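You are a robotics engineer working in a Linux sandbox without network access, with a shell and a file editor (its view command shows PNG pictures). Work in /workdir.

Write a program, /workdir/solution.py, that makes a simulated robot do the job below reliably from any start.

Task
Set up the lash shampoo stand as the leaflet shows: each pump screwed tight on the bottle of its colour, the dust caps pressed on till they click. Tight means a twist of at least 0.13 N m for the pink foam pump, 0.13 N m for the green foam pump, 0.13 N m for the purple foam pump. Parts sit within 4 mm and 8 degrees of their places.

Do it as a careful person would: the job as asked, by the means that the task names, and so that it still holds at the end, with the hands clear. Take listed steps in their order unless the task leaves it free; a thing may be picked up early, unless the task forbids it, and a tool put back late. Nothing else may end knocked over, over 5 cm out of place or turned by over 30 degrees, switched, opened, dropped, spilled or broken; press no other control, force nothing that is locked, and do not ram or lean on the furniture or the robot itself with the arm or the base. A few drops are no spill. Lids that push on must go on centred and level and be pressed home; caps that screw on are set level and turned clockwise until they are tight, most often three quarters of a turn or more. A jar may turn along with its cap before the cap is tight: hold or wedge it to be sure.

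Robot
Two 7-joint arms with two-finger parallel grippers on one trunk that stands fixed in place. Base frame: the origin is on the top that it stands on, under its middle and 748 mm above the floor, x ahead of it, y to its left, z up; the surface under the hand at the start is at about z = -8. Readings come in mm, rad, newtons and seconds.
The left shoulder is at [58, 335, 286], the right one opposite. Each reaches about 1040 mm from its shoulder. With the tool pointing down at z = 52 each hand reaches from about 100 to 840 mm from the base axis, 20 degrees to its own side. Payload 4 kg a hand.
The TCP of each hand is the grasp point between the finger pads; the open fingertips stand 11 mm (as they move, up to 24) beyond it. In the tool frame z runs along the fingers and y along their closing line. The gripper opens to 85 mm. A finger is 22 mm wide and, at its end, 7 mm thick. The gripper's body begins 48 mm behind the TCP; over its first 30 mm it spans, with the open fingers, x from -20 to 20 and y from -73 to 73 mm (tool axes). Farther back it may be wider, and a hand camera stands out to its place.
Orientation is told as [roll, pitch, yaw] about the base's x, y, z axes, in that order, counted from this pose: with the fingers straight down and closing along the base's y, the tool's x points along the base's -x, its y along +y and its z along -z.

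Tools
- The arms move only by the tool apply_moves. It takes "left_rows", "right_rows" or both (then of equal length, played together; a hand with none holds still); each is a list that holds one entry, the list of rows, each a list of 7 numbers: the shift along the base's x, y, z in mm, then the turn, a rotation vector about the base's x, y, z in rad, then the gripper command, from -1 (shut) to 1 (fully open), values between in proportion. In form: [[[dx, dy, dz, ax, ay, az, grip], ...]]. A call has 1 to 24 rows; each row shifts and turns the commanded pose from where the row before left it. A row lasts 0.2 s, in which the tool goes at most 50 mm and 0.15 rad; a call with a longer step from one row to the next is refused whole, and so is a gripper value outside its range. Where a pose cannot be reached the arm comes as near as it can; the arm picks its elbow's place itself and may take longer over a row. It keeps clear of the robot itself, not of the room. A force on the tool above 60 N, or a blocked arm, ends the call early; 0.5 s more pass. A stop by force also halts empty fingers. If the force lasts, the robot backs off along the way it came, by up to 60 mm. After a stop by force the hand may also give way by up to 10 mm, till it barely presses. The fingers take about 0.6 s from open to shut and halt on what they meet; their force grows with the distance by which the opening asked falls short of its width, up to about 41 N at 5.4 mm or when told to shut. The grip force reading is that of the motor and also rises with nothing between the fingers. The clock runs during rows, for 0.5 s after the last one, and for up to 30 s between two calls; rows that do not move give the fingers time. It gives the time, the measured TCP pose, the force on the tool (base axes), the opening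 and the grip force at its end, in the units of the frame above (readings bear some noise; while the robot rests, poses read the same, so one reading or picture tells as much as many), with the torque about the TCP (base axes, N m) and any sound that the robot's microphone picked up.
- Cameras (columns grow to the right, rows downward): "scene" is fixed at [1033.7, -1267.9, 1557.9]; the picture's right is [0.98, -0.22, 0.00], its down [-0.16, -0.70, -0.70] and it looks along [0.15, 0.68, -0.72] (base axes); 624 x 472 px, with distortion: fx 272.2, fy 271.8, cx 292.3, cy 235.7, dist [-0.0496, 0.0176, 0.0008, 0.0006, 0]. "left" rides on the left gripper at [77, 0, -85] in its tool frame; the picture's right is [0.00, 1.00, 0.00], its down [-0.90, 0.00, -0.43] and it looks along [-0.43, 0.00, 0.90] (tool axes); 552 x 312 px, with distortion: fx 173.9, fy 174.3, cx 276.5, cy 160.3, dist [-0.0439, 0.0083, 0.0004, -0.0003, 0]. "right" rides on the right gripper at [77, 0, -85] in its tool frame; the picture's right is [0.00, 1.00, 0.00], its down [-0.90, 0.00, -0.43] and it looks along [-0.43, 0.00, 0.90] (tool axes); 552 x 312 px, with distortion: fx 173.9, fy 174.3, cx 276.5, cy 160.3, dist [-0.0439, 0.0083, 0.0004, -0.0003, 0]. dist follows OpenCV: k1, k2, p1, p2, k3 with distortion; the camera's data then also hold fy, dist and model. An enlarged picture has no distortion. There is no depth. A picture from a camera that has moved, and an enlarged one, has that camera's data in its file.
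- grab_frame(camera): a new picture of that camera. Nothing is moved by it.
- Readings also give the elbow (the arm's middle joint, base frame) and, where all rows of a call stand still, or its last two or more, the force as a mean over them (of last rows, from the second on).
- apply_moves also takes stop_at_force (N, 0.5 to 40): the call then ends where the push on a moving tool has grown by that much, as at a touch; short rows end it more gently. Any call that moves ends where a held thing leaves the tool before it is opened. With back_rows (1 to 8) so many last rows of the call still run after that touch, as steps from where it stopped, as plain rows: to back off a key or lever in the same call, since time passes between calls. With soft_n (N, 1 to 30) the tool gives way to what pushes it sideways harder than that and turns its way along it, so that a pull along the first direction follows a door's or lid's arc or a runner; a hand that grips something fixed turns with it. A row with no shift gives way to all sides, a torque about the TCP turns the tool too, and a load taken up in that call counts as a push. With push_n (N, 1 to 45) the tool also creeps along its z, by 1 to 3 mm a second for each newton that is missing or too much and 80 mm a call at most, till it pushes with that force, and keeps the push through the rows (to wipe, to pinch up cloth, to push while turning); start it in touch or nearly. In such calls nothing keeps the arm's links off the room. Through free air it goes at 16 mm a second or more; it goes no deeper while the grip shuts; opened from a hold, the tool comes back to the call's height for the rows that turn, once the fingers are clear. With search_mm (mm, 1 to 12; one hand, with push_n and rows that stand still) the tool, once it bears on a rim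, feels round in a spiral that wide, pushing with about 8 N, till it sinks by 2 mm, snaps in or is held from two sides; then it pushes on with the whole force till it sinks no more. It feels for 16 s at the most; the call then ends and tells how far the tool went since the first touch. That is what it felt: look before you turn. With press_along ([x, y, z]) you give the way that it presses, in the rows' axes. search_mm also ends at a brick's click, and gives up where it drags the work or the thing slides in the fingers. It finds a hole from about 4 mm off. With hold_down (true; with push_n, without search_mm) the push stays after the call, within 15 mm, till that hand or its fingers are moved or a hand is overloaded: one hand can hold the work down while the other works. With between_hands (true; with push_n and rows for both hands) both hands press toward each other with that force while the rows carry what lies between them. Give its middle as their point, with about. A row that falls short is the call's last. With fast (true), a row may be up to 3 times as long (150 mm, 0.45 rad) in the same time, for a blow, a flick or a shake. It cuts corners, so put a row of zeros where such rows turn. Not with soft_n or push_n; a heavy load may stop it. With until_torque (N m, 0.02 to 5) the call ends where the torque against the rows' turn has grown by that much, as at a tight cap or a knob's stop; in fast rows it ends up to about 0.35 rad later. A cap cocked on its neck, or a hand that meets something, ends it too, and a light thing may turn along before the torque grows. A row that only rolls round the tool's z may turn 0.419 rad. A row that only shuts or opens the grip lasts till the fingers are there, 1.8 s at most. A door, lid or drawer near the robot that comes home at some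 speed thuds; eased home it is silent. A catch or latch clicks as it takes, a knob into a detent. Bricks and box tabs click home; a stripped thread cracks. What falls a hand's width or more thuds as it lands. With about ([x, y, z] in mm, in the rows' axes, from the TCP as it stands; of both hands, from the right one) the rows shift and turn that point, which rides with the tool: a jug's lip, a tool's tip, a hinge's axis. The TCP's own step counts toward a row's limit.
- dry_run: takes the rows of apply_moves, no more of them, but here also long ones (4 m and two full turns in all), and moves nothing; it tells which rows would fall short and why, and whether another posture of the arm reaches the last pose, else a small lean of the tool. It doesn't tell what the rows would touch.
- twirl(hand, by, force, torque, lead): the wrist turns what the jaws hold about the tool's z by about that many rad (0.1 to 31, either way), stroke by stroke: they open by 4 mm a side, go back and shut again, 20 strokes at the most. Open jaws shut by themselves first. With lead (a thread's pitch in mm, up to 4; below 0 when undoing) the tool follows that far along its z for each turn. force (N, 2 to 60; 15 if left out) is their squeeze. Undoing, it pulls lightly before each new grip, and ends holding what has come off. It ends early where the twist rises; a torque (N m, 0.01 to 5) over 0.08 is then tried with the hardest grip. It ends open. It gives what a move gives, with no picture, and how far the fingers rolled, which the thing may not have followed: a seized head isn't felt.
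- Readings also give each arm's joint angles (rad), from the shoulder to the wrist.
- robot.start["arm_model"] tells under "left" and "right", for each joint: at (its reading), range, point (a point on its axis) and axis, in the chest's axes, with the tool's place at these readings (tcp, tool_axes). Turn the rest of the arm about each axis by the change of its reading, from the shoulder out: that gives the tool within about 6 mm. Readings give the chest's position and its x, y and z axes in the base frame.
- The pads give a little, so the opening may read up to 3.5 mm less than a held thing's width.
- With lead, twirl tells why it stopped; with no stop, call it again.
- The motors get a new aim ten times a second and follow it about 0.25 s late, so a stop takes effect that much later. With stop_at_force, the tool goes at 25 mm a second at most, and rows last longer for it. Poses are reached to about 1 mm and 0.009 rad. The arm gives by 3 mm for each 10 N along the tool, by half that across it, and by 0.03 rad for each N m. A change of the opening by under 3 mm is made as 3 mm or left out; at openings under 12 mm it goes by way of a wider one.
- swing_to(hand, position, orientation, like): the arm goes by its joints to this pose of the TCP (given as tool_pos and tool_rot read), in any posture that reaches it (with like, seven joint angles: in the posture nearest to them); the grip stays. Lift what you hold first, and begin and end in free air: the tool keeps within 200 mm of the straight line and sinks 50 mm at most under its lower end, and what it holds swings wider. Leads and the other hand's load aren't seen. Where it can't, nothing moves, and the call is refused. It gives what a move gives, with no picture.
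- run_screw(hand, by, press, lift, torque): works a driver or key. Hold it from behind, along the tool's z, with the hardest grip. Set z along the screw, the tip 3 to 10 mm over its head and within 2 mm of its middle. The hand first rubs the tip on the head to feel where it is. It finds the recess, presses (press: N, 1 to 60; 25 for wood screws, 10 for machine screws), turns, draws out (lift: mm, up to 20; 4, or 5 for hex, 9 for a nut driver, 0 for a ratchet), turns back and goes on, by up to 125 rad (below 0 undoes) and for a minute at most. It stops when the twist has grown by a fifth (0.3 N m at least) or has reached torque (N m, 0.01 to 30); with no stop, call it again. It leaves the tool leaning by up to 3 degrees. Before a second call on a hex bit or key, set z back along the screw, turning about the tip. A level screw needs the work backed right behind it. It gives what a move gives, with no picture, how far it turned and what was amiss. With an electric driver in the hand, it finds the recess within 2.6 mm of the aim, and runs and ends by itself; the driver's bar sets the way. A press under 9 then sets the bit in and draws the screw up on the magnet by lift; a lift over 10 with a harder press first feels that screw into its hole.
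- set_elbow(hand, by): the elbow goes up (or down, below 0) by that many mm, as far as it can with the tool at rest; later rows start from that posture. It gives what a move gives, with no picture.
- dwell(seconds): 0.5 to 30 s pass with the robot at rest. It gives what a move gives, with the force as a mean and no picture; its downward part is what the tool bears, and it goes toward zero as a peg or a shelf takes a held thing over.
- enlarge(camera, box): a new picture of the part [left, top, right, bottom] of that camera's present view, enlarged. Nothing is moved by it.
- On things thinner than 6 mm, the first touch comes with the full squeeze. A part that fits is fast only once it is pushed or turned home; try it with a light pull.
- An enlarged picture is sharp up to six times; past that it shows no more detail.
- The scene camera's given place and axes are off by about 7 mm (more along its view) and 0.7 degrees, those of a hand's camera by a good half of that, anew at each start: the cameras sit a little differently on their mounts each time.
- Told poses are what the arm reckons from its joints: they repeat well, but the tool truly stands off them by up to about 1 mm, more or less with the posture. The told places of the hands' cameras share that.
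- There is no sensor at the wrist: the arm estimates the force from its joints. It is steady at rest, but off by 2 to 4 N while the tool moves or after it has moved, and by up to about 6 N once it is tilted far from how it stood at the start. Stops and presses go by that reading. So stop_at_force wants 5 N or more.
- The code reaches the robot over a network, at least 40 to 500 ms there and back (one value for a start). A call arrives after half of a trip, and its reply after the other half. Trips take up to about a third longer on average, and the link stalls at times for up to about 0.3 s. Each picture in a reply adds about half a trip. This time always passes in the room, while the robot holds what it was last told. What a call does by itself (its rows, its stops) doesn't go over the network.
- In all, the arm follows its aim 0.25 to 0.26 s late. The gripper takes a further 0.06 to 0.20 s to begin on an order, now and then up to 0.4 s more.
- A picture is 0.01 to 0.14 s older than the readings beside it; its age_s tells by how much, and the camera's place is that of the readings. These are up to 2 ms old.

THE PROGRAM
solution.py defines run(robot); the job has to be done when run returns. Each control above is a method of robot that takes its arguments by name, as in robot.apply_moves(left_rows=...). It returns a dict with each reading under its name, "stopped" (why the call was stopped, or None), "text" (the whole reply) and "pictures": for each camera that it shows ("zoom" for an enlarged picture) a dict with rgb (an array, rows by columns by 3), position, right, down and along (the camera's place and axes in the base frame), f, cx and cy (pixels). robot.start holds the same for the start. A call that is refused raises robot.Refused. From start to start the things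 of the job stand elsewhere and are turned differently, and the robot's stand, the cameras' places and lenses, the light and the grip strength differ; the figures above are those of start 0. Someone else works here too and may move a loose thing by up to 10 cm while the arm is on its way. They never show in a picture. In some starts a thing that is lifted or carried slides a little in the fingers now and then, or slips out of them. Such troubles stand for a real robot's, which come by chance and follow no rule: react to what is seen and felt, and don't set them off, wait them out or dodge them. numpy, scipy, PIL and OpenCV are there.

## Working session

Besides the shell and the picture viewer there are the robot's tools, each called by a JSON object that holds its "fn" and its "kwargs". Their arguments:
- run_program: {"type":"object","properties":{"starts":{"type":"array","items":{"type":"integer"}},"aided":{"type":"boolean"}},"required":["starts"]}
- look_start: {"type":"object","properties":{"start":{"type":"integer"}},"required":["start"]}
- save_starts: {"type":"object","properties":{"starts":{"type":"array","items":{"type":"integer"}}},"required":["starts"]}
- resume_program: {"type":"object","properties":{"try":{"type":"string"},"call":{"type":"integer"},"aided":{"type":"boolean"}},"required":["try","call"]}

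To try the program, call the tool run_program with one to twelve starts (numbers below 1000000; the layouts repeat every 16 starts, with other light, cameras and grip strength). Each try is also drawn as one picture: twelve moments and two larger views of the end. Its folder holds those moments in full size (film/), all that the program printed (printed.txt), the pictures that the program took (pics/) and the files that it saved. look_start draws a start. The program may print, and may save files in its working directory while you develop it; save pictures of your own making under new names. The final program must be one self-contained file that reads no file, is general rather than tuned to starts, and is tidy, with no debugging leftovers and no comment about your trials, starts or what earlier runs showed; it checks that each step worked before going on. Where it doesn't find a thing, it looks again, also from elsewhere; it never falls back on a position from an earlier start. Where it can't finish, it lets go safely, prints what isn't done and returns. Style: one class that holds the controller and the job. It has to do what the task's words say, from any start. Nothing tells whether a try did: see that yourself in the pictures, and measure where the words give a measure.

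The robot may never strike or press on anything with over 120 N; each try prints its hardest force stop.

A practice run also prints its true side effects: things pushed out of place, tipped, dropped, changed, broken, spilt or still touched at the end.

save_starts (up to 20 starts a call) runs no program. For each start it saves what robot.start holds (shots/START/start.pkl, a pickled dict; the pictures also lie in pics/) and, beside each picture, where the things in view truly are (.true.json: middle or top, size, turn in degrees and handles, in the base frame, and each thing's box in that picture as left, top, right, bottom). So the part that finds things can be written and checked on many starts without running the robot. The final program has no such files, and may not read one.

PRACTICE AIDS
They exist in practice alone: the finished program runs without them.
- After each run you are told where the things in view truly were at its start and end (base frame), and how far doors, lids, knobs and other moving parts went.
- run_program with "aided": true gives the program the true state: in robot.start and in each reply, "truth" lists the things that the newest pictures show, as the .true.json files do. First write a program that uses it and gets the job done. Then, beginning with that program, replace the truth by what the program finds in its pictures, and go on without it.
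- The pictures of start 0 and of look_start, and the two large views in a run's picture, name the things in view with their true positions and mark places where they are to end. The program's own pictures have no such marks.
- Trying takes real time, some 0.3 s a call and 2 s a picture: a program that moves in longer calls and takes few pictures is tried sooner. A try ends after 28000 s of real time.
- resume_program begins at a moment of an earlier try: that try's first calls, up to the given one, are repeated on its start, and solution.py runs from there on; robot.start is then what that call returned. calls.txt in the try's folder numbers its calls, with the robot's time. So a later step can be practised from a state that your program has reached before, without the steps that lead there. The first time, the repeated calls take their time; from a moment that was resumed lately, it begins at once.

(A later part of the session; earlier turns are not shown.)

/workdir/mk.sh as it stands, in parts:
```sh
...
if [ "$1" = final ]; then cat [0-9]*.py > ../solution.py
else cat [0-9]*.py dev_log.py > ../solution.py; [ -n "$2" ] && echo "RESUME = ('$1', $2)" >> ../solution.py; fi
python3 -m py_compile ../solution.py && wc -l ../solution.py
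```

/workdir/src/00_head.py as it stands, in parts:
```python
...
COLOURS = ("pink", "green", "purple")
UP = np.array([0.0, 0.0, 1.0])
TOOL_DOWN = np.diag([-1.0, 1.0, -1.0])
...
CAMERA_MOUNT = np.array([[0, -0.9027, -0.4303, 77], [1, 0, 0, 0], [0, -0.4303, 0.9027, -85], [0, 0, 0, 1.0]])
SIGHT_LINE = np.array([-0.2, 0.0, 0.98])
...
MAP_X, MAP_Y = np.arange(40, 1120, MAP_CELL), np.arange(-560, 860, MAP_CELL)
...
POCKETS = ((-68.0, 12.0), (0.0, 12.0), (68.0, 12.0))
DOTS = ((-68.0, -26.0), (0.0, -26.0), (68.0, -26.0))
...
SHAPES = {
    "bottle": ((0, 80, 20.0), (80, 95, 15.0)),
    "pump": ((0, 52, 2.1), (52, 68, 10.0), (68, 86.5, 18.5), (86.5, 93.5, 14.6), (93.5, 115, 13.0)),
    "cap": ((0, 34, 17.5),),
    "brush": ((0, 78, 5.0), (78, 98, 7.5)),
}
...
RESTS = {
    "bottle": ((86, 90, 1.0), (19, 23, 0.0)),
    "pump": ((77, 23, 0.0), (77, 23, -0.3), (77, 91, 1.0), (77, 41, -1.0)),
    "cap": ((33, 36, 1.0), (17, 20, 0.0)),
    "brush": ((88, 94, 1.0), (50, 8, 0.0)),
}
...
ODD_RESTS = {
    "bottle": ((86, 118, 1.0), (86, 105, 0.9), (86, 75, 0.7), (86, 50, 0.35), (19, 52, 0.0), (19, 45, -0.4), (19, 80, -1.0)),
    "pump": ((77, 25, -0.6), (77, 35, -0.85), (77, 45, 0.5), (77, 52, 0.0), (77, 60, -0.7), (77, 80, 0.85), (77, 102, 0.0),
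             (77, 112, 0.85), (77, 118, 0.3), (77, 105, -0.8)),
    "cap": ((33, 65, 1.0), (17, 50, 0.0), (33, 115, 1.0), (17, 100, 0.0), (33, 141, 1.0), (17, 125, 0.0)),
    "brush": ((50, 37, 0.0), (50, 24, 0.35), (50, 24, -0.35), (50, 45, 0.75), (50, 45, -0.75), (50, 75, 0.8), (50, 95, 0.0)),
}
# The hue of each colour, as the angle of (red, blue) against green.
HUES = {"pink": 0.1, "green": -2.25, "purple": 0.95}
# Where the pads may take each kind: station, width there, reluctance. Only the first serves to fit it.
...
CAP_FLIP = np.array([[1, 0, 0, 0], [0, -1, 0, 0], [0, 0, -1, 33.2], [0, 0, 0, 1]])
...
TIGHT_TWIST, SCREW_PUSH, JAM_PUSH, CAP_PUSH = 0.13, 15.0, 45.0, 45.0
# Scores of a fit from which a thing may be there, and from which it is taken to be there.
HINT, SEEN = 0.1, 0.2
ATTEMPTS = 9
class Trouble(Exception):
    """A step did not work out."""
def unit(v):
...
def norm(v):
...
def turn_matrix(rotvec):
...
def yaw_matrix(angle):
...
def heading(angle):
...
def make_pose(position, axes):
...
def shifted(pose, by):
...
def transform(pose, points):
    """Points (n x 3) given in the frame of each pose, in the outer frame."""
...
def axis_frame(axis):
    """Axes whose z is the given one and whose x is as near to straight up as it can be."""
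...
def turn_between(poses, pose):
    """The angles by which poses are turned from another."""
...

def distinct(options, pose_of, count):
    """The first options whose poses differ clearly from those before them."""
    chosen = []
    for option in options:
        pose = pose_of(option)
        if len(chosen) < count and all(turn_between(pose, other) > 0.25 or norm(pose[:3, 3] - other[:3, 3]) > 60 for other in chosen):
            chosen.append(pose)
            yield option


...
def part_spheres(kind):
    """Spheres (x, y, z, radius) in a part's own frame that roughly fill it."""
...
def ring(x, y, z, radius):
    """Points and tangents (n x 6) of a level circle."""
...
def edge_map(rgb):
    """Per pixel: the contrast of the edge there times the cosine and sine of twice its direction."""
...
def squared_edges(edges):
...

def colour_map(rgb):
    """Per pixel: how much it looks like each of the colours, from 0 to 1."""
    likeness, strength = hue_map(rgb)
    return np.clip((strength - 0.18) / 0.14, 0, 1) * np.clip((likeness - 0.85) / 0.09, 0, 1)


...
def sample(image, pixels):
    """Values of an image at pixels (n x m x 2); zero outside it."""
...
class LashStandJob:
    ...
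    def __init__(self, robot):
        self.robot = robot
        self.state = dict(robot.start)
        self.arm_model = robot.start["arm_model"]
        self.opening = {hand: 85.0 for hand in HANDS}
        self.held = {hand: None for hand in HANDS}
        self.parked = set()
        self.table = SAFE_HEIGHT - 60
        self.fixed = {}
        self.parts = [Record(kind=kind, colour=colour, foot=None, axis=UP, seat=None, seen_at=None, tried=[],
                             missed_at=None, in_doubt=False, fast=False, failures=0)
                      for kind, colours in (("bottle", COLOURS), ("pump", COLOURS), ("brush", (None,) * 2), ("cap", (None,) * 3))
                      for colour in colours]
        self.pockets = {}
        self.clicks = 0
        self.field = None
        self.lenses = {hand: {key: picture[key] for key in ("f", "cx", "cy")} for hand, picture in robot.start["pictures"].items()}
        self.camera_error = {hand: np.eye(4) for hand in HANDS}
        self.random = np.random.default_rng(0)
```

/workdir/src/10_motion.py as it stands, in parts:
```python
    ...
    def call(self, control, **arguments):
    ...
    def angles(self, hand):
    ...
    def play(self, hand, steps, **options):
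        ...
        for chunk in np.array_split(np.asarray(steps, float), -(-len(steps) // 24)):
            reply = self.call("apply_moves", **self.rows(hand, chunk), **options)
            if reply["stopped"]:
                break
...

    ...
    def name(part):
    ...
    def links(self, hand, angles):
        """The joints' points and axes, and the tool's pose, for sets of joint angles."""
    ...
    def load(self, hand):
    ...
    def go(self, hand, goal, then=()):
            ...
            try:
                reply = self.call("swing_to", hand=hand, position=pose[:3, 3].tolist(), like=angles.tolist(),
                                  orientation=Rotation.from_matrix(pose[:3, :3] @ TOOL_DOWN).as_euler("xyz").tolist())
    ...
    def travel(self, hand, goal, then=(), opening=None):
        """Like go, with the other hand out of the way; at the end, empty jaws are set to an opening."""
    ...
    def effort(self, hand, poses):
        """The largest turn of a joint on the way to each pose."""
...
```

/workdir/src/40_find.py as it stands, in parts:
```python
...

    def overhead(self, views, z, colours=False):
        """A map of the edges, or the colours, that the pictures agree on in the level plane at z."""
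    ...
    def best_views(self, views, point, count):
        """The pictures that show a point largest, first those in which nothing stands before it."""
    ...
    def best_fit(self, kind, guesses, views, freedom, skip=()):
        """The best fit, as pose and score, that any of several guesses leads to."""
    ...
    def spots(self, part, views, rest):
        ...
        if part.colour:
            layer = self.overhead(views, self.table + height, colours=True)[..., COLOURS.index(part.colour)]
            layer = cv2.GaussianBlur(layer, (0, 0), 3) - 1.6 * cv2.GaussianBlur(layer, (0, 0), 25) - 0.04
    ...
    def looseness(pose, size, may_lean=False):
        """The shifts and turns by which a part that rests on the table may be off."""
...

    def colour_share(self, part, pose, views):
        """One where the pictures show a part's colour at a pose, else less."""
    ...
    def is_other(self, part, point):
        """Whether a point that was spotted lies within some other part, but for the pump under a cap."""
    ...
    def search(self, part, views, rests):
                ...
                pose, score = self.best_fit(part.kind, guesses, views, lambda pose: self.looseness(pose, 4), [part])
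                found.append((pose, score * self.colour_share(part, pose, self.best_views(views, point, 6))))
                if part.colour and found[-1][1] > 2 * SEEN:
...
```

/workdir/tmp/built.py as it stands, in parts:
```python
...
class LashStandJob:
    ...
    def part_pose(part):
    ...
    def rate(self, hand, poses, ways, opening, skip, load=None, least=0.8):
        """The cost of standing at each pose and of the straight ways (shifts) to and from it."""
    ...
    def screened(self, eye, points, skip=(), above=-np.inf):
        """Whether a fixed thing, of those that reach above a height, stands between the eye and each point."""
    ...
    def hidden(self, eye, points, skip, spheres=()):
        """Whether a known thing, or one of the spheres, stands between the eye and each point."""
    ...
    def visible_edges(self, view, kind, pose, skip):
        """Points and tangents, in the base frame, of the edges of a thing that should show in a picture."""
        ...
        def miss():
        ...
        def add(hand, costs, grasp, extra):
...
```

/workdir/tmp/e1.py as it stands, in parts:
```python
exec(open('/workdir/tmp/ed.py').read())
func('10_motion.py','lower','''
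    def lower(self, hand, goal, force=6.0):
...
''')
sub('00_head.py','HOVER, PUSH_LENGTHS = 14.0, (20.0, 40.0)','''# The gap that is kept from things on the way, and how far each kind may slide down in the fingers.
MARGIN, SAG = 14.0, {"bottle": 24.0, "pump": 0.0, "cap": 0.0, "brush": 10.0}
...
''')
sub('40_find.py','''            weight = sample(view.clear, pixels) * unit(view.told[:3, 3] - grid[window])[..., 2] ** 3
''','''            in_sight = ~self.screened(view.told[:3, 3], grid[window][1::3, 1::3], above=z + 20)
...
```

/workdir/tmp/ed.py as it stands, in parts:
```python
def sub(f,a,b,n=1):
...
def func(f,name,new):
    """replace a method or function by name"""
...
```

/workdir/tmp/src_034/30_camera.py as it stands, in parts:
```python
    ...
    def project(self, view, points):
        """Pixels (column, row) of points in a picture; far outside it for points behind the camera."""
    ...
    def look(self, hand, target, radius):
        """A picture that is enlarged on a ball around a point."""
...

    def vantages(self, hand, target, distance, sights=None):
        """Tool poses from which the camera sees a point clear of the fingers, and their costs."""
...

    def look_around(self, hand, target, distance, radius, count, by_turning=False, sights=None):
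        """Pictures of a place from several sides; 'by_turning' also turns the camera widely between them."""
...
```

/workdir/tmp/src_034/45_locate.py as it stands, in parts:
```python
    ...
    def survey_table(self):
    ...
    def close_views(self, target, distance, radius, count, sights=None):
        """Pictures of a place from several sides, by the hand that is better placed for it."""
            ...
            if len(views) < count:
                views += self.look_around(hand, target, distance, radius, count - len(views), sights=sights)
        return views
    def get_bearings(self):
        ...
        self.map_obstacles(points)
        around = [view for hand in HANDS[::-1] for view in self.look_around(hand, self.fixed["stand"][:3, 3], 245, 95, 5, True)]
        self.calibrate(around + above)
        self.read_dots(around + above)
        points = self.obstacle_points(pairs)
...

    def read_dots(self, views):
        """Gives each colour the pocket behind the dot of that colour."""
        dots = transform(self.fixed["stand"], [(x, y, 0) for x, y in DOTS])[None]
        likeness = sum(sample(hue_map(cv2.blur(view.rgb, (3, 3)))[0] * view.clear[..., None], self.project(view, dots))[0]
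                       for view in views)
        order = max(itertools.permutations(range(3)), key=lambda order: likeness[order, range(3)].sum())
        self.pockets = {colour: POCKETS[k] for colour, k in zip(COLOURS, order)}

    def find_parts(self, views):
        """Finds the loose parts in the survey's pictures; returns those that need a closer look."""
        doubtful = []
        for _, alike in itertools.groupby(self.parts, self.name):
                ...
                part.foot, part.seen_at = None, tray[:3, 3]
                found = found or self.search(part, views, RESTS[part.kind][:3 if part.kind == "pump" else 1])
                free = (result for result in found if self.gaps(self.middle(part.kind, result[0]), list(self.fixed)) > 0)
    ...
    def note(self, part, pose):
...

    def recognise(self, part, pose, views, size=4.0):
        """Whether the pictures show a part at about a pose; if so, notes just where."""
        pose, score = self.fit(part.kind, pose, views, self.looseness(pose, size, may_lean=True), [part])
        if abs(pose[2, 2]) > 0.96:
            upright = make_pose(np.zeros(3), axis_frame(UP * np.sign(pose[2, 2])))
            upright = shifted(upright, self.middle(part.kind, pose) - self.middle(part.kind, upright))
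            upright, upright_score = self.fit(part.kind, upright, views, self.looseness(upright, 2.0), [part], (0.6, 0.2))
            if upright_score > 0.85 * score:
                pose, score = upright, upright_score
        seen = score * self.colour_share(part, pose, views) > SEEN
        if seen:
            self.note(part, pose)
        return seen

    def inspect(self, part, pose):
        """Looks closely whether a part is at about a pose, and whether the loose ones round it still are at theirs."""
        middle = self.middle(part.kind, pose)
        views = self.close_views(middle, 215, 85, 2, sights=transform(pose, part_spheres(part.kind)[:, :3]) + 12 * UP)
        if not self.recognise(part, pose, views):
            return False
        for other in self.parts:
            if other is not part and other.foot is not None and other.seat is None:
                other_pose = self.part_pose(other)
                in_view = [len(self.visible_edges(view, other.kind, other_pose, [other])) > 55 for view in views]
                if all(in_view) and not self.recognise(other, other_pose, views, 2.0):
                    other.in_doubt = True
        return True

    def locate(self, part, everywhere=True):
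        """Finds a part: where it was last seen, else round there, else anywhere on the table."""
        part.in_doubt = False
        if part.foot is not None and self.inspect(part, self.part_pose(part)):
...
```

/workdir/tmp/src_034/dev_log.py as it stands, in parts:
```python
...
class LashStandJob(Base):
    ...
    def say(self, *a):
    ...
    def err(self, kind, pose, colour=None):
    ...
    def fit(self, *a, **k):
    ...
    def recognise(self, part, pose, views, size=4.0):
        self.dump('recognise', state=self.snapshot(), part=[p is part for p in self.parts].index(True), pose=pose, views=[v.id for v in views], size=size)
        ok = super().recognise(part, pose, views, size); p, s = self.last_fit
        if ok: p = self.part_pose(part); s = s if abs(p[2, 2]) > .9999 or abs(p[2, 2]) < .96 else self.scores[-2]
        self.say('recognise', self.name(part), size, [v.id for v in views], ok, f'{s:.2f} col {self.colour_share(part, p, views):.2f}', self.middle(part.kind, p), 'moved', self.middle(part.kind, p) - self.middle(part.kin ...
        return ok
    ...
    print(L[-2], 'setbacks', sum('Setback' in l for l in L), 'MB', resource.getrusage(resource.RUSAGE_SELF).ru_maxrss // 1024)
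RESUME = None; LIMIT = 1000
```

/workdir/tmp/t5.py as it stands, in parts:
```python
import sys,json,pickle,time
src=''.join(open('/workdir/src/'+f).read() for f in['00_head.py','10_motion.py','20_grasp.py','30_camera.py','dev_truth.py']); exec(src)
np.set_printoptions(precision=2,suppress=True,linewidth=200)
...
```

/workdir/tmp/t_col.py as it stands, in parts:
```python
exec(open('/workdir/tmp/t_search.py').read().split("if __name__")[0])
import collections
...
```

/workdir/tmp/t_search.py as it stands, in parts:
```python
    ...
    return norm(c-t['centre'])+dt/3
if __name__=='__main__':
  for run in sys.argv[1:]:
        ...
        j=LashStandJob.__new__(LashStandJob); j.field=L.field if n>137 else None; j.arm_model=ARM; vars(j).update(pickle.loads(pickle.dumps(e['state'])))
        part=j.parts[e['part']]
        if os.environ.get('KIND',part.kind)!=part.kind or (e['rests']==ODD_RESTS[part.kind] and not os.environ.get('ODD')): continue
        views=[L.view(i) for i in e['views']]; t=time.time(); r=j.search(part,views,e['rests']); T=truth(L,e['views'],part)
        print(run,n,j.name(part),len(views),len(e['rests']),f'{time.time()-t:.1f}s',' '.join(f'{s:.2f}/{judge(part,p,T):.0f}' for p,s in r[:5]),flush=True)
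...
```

```bash
cd /workdir && cat > tmp/e2.py <<'E'
exec(open('/workdir/tmp/ed.py').read())
sub('00_head.py','''# The hue of each colour, as the angle of (red, blue) against green.
HUES = {"pink": 0.1, "green": -2.25, "purple": 0.95}''','''# The rough hue of each colour; the dots on the stand tell it more exactly.
HUES = {"pink": 0.3, "green": -2.25, "purple": 1.0}''')
func('00_head.py','hue_map','''
def tint(rgb):
    """Per pixel: red and blue against green as one complex number, whose angle is the hue."""
    red, green, blue = np.moveaxis(np.log(rgb.astype(np.float32) + 10), -1, 0)
    return red - green + 1j * (blue - green)
''')
func('00_head.py','colour_map','''
def colour_map(rgb, hue):
    """Per pixel: how much it looks like a hue, from 0 to 1."""
    relative = tint(rgb) * np.complex64(np.exp(-1j * hue))
    return np.clip((np.abs(relative) - 0.16) / 0.12, 0, 1) * np.clip((0.42 - np.abs(np.angle(relative))) / 0.16, 0, 1)
''')
sub('10_motion.py','        self.pockets = {}\n','        self.pockets, self.hues = {}, {}\n')
func('45_locate.py','read_dots','''
    def read_dots(self, views):
        """Gives each colour the hue of its dot on the stand, and the pocket behind that dot."""
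        tints = []
        for dot in transform(self.fixed["stand"], [(x, y, 0) for x, y in DOTS]):
            seen = [tint(sample(cv2.blur(view.rgb, (3, 3)), self.project(view, dot[None, None]))) for view in self.best_views(views, dot, 12)]
            tints.append(np.median(np.real(seen)) + 1j * np.median(np.imag(seen)))
        order = max(itertools.permutations(COLOURS), key=lambda order: np.cos(np.angle(tints) - [HUES[colour] for colour in order]).sum())
        self.pockets = dict(zip(order, POCKETS))
        self.hues = {colour: np.clip(hue - 0.05, HUES[colour] - 0.25, HUES[colour] + 0.25) for colour, hue in zip(order, np.angle(tints))}
''')
func('40_find.py','overhead','''
    def overhead(self, views, z, colour=None):
        """A map of the edges, or of a colour, that the pictures agree on in the level plane at z."""
        grid = np.dstack([*np.meshgrid(MAP_X, MAP_Y), np.full((len(MAP_Y), len(MAP_X)), z)])
        total, weights = np.zeros(grid.shape[:2] + (1 if colour else 2,), np.float32), np.zeros(grid.shape[:2], np.float32)
        for view in views:
            rows, columns = np.nonzero(sample(view.clear, self.project(view, grid[::8, ::8])))
            if len(rows) == 0:
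                continue
            window = tuple(slice(max(8 * k.min() - 8, 0), 8 * k.max() + 8) for k in (rows, columns))
            pixels = self.project(view, grid[window])
            in_sight = ~self.screened(view.told[:3, 3], grid[window][1::3, 1::3], above=z + 20)
            weight = sample(view.clear, pixels) * unit(view.told[:3, 3] - grid[window])[..., 2] ** 3
            weight *= cv2.resize(in_sight.astype(np.float32), weight.shape[::-1])
            if colour:
                layers = colour_map(sample(cv2.blur(view.rgb, (3, 3)), pixels), self.hues[colour])[..., None]
            else:
                layers = squared_edges(edge_map(sample(view.rgb, pixels)))
                layers /= cv2.dilate(norm(layers), np.ones((5, 5)))[..., None] + (3 * view.noise) ** 2
                layers -= cv2.GaussianBlur(layers, (0, 0), 4)
            total[window] += weight[..., None] * layers
            weights[window] += weight
        return total / (weights[..., None] + 0.6)
''')
sub('40_find.py','self.overhead(views, self.table + height, colours=True)[..., COLOURS.index(part.colour)]','self.overhead(views, self.table + height, part.colour)[..., 0]')
func('40_find.py','colour_share','''
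    def likeness(self, part, pose, views):
        """One where the pictures show a part's colour, or a brush's black handle, at a pose; else less."""
        def pixels(points):
            return [sample(cv2.blur(view.rgb, (3, 3)), self.project(view, transform(pose, points)[None]))[0] for view in views]

        if part.colour:
            collar = np.vstack([ring(0, 0, station, 12)[:, :3] for station in (73, 82)])
            return min(0.3 + 4 * max((colour_map(rgb, self.hues[part.colour]).mean() for rgb in pixels(collar)), default=0), 1.0)
        if part.kind == "brush":
            shades = zip(pixels(np.outer(range(15, 55, 5), UP)), pixels(np.outer(range(62, 95, 4), UP)))
            return np.clip(max(((np.median(tip) + 10) / (np.median(handle) + 10) for handle, tip in shades), default=0) - 0.8, 0.3, 1.0)
        return 1.0

    def steadiness(self, part, pose):
        """One where known things bear a part on both sides of its middle and it doesn't reach into them; else less."""
        spheres = part_spheres(part.kind)
        gaps = self.gaps(transform(pose, spheres[:, :3]), [part]) - spheres[:, 3]
        beside = (spheres[:, 2] - 0.6 * SHAPES[part.kind][-1][1]) * norm(pose[:2, 2])
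        floating = max(gaps[beside < 12].min(), gaps[beside > -12].min())
        sunk = -gaps.min() if pose[2, 2] < 0.9 else 0
        return np.clip(1.4 - max(floating, sunk - 3) / 10, 0.5, 1.0)

    def credit(self, part, pose, views):
        """A factor for the score of a part's edges at a pose."""
        return self.likeness(part, pose, views) * self.steadiness(part, pose)
''')
sub('40_find.py','self.colour_share(','self.credit(')
func('45_locate.py','recognise','''
    def recognise(self, part, pose, views, size=4.0):
        """How well the pictures show a part at about a pose; if well enough, notes just where."""
        pose, score = self.fit(part.kind, pose, views, self.looseness(pose, size, may_lean=True), [part])
        if abs(pose[2, 2]) > 0.96:
            upright = make_pose(np.zeros(3), axis_frame(UP * np.sign(pose[2, 2])))
            upright = shifted(upright, self.middle(part.kind, pose) - self.middle(part.kind, upright))
            upright, upright_score = self.fit(part.kind, upright, views, self.looseness(upright, 2.0), [part], (0.6, 0.2))
            if upright_score > 0.85 * score:
                pose, score = upright, upright_score
        score *= self.credit(part, pose, views)
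        if score > SEEN:
            self.note(part, pose)
        return score
''')
func('45_locate.py','inspect','''
    def inspect(self, part, pose):
        """Looks closely whether a part is at about a pose, and whether the loose ones round it still are at theirs."""
        middle = self.middle(part.kind, pose)
        views = self.close_views(middle, 215, 85, 2, transform(pose, part_spheres(part.kind)[:, :3]) + 12 * UP)
        score = self.recognise(part, pose, views)
        if score < (SEEN if part.kind == "cap" else SURE):
            for found, found_score in self.search(part, views, RESTS[part.kind], middle, 70)[:1]:
                score = max(score, self.recognise(part, found, views, 2.0)) if found_score > score else score
        for other in self.parts:
            if score > SEEN and other is not part and other.foot is not None and other.seat is None:
                other_pose = self.part_pose(other)
                in_view = [len(self.visible_edges(view, other.kind, other_pose, [other])) > 55 for view in views]
                if all(in_view) and self.recognise(other, other_pose, views, 2.0) <= SEEN:
                    other.in_doubt = True
        return score > SEEN
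''')
func('45_locate.py','locate','''
    def scan(self, point):
        """Wide pictures of the table round a point, from sides that leave little of it hidden."""
        point = np.r_[point[:2], self.table + 30]
        floor = np.vstack([ring(*point, radius)[::4, :3] for radius in range(15, 130, 25)])
        return self.close_views(point, 310, 170, 4, floor[self.gaps(floor, self.parts) > 3])

    def locate(self, part, everywhere=True):
        """Finds a part: where it was last seen, else round there, else anywhere on the table or under the rack."""
        part.in_doubt = False
        if part.foot is not None and self.inspect(part, self.part_pose(part)):
            return
        part.foot, part.seat = None, None
        scans = [lambda: self.scan(part.seen_at), lambda: self.survey_table()[1],
                 lambda: self.scan(self.middle("rack", self.fixed.get("rack", self.fixed["stand"])))]
        for scan in scans if everywhere else scans[:1]:
            views = scan()
            found = self.search(part, views, RESTS[part.kind], part.seen_at)
            if not found or found[0][1] < SURE:
                found = sorted(found + self.search(part, views, ODD_RESTS[part.kind], part.seen_at), key=lambda result: -result[1])
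            if any(score > HINT / 2 and self.inspect(part, pose) for pose, score in found[:3]):
                return
        raise Trouble(f"the {self.name(part)} is nowhere to be seen")
''')
func('40_find.py','search','''
    def search(self, part, views, rests, near, reach=1200):
        """Poses, with scores and the best first, at which the pictures may show a part; those far from a point count less."""
        found = []
        for rest in rests:
            station, height, rise = rest
            spots = [(point, yaw) for point, yaw in self.spots(part, views, rest) if norm((point - near)[:2]) < reach
                     and self.gaps(point - UP * 12 * (height < 40 and rise == 1), self.parts) > -3 and not self.is_other(part, point)]
            for point, yaw in spots[:4 if part.colour else 12]:
                yaws = [0.0] if abs(rise) == 1 else np.radians(np.arange(0, 360, 24)) if yaw is None else (yaw, yaw + np.pi)
                axes = heading(np.array(yaws)) * np.sqrt(1 - rise ** 2) + UP * rise
                guesses = [make_pose(point - station * axis, axis_frame(axis)) for axis in axes]
                pose, score = self.best_fit(part.kind, guesses, views, lambda pose: self.looseness(pose, 4), [part])
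                score *= self.credit(part, pose, self.best_views(views, point, 6)) * np.interp(norm(point - near), (200, 600), (1, 0.6))
                found.append((pose @ CAP_FLIP if part.kind == "cap" and pose[:3, 2] @ part.axis < -0.5 else pose, score))
                if part.colour and score > 2 * SEEN:
                    return found[-1:]
        return list(distinct(sorted(found, key=lambda result: -result[1]), lambda result: result[0], 8, 25))
''')
func('00_head.py','distinct','''
def distinct(options, pose_of, count, shift=60):
    """The first options whose poses differ clearly from those before them."""
    chosen = []
    for option in options:
        pose = pose_of(option)
        if len(chosen) < count and all(turn_between(pose, other) > 0.25 or norm(pose[:3, 3] - other[:3, 3]) > shift for other in chosen):
            chosen.append(pose)
            yield option
''')
sub('45_locate.py','''RESTS[part.kind][:3 if part.kind == "pump" else 1])''','''RESTS[part.kind][:3 if part.kind == "pump" else 1], part.seen_at)''')
sub('00_head.py','''# Scores of a fit from which a thing may be there, and from which it is taken to be there.
HINT, SEEN = 0.1, 0.2''','''# Scores of a fit from which a thing may be there, is taken to be there, and needs no second thought.
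HINT, SEEN, SURE = 0.1, 0.2, 0.3''')
func('30_camera.py','vantages','''
    def vantages(self, hand, target, distance, sights):
        """Tool poses from which the camera sees a point clear of the fingers, their costs, and which sights they miss."""
        yaws = yaw_matrix(np.radians(np.arange(0, 360, 20.0)))
        leans = np.vstack([np.zeros(3)] + [lean * heading(np.radians(np.arange(0, 360, 45.0))) for lean in (0.3, 0.6)])
        axes = (turn_matrix(leans)[:, None] @ yaws @ TOOL_DOWN).reshape(-1, 3, 3)
        poses = np.concatenate([make_pose(target - axes @ (CAMERA_MOUNT[:3, 3] + far * SIGHT_LINE), axes)
                                for far in (distance, distance + 70)])
        cost = self.rate(hand, poses, [], 85.0, [], self.load(hand), 18.0) + np.repeat([0.0, 1.5], len(axes))
        poses, cost = poses[np.isfinite(cost)], cost[np.isfinite(cost)]
        missed = [self.hidden(eye, sights, [part for part in self.parts if part.foot is not None and norm(part.seen_at - target) < 50])
                  for eye in (poses @ CAMERA_MOUNT)[:, :3, 3]]
        return poses, cost, np.reshape(missed, (len(poses), len(sights)))
''')
func('30_camera.py','look_around','''
    def look_around(self, hand, target, distance, radius, count, sights=None, by_turning=False):
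        """Pictures of a place from several sides; 'by_turning' also turns the camera widely between them."""
        poses, cost, missed = self.vantages(hand, target, distance, np.array([target + 25 * UP]) if sights is None else sights)
        directions, wanted, views = poses[:, :3, :3] @ SIGHT_LINE, np.ones(missed.shape[1]), []
        for _ in range(count + 5):
            total = cost + 10 * missed @ wanted / max(wanted.sum(), 1e-9) + 0.5 * self.effort(hand, poses) + 3 * (1 + directions[:, 2])
            if len(views) == count or not np.isfinite(total).any():
                break
            best = np.argmin(total)
            alike = np.arccos(np.clip(directions @ directions[best], -1, 1))
            turned = turn_between(poses, poses[best])
            if self.travel(hand, poses[best], opening=85.0):
                views.append(self.look(hand, target, radius))
                wanted *= np.where(missed[best], 1.0, 0.4)
                cost = cost + 6 * np.exp(-(alike / 0.4) ** 2) + (10 * np.exp(-(turned / 1.3) ** 2) if by_turning else 0)
            cost[turned < 0.5] = np.inf
        return views
''')
sub('45_locate.py','count - len(views), sights=sights)','count - len(views), sights)')
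sub('45_locate.py','245, 95, 5, True)','245, 95, 5, by_turning=True)')
# dev
sub('dev_log.py','''        ok = super().recognise(part, pose, views, size); p, s = self.last_fit
        if ok: p = self.part_pose(part); s = s if abs(p[2, 2]) > .9999 or abs(p[2, 2]) < .96 else self.scores[-2]
''','''        s = super().recognise(part, pose, views, size); p = self.last_fit[0]; ok = s > SEEN
        if ok: p = self.part_pose(part)
''')
sub('dev_log.py','''col {self.colour_share(part, p, views):.2f}\'''','''col {self.likeness(part, p, views):.2f} std {self.steadiness(part, p):.2f}\'''')
sub('dev_log.py','''self.err(part.kind, p, part.colour))
        return ok''','''self.err(part.kind, p, part.colour))
        return s''')
sub('dev_log.py','def search(self, part, views, rests):','def search(self, part, views, rests, near, reach=1200):')
sub('dev_log.py','rests=rests)','rests=rests, near=near, reach=reach)')
sub('dev_log.py','super().search(part, views, rests)','super().search(part, views, rests, near, reach)')
sub('dev_log.py','''for p, s in r[:4]]); return r''','''for p, s in r[:4]], 'TRUE', [(t['centre'], t['tilt']) for t in self.seen if part.kind in t['name'] and 'tray' not in t['name'] and (part.colour or '') in t['name']]); return r''')
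sub('dev_log.py','''        self.n += 1
        try: r = super().call''','''        if DROPS and control == 'swing_to' and self.held[a['hand']] and id(self.held[a['hand']].part) not in self.dropped and self.dice.random() < DROPS:
            h = a['hand']; self.dropped.add(id(self.held[h].part)); q = self.angles(h); q = q + self.dice.uniform(0.05, 1) * (np.array(a['like']) - q); p = self.links(h, q).tool
            self.call('swing_to', hand=h, position=p[:3, 3].tolist(), like=q.tolist(), orientation=Rotation.from_matrix(p[:3, :3] @ TOOL_DOWN).as_euler("xyz").tolist())
            pp = self.pose(h) @ self.held[h].in_hand; self.say('FORCED DROP', self.name(self.held[h].part), self.middle(self.held[h].part.kind, pp), pp[:3, 2])
            o = self.opening[h]; self.opening[h] = 70; self.call('apply_moves', **self.rows(h, np.zeros((5, 6)))); self.opening[h] = o
            return self.call('apply_moves', **self.rows(h, np.zeros((1, 6))))
        self.n += 1
        try: r = super().call''')
sub('dev_log.py','''    n = 0; depth = 0;''','''    dropped = set(); dice = np.random.default_rng()
    n = 0; depth = 0;''')
sub('dev_log.py','RESUME = None; LIMIT = 1000','RESUME = None; LIMIT = 1000; DROPS = 0')
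E
python3 tmp/e2.py && python3 - <<'E'
s=open('/workdir/tmp/t_search.py').read()
s=s.replace("r=j.search(part,views,e['rests'])","r=j.search(part,views,e['rests'],e.get('near',part.seen_at),e.get('reach',1200))")
s=s.replace("        part=j.parts[e['part']]\n","        part=j.parts[e['part']]; fix_hues(j,run)\n")
s=s.replace("if __name__","""def fix_hues(j,run):
    if not getattr(j,'hues',None):
        S=pickle.load(open('/workdir/tmp/col.pkl','rb'))[run]; j.hues={}
        for c in COLOURS:
            x=S.get(('left','dot',c),[])+S.get(('right','dot',c),[]); j.hues[c]=np.median(np.angle(tint(np.array(x))))-.05 if x else HUES[c]
if __name__""")
open('/workdir/tmp/t_search.py','w').write(s)
E
KIND=pump python3 tmp/t_search.py 034_start72 034_start65 030_start49
```

```text
Traceback (most recent call last):
  File "/workdir/tmp/e2.py", line 17, in <module>
    sub('10_motion.py','        self.pockets = {}\n','        self.pockets, self.hues = {}, {}\n')
    ~~~^^^^^^^^^^^^^^^^^^^^^^^^^^^^^^^^^^^^^^^^^^^^^^^^^^^^^^^^^^^^^^^^^^^^^^^^^^^^^^^^^^^^^^^^^^^
  File "<string>", line 2, in sub
AssertionError: ('10_motion.py', '        self.pockets = {}\n')
Traceback (most recent call last):
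  File "/workdir/tmp/t_search.py", line 23, in <module>
    views=[L.view(i) for i in e['views']]; t=time.time(); r=j.search(part,views,e['rests']); T=truth(L,e['views'],part)
                                                            ~~~~~~~~^^^^^^^^^^^^^^^^^^^^^^^
  File "/workdir/tmp/built.py", line 1248, in search
    spots = [spot for spot in self.spots(part, views, rest) if self.gaps(spot[0] - UP * 12 * (height < 40 and rise == 1), self.parts) > -3
                              ~~~~~~~~~~^^^^^^^^^^^^^^^^^^^
  File "/workdir/tmp/built.py", line 1211, in spots
    layer = self.overhead(views, self.table + height, colours=True)[..., COLOURS.index(part.colour)]
            ~~~~~~~~~~~~~^^^^^^^^^^^^^^^^^^^^^^^^^^^^^^^^^^^^^^^^^^
  File "/workdir/tmp/built.py", line 1127, in overhead
    layers = colour_map(sample(cv2.blur(view.rgb, (3, 3)), pixels))
TypeError: colour_map() missing 1 required positional argument: 'hue'
```

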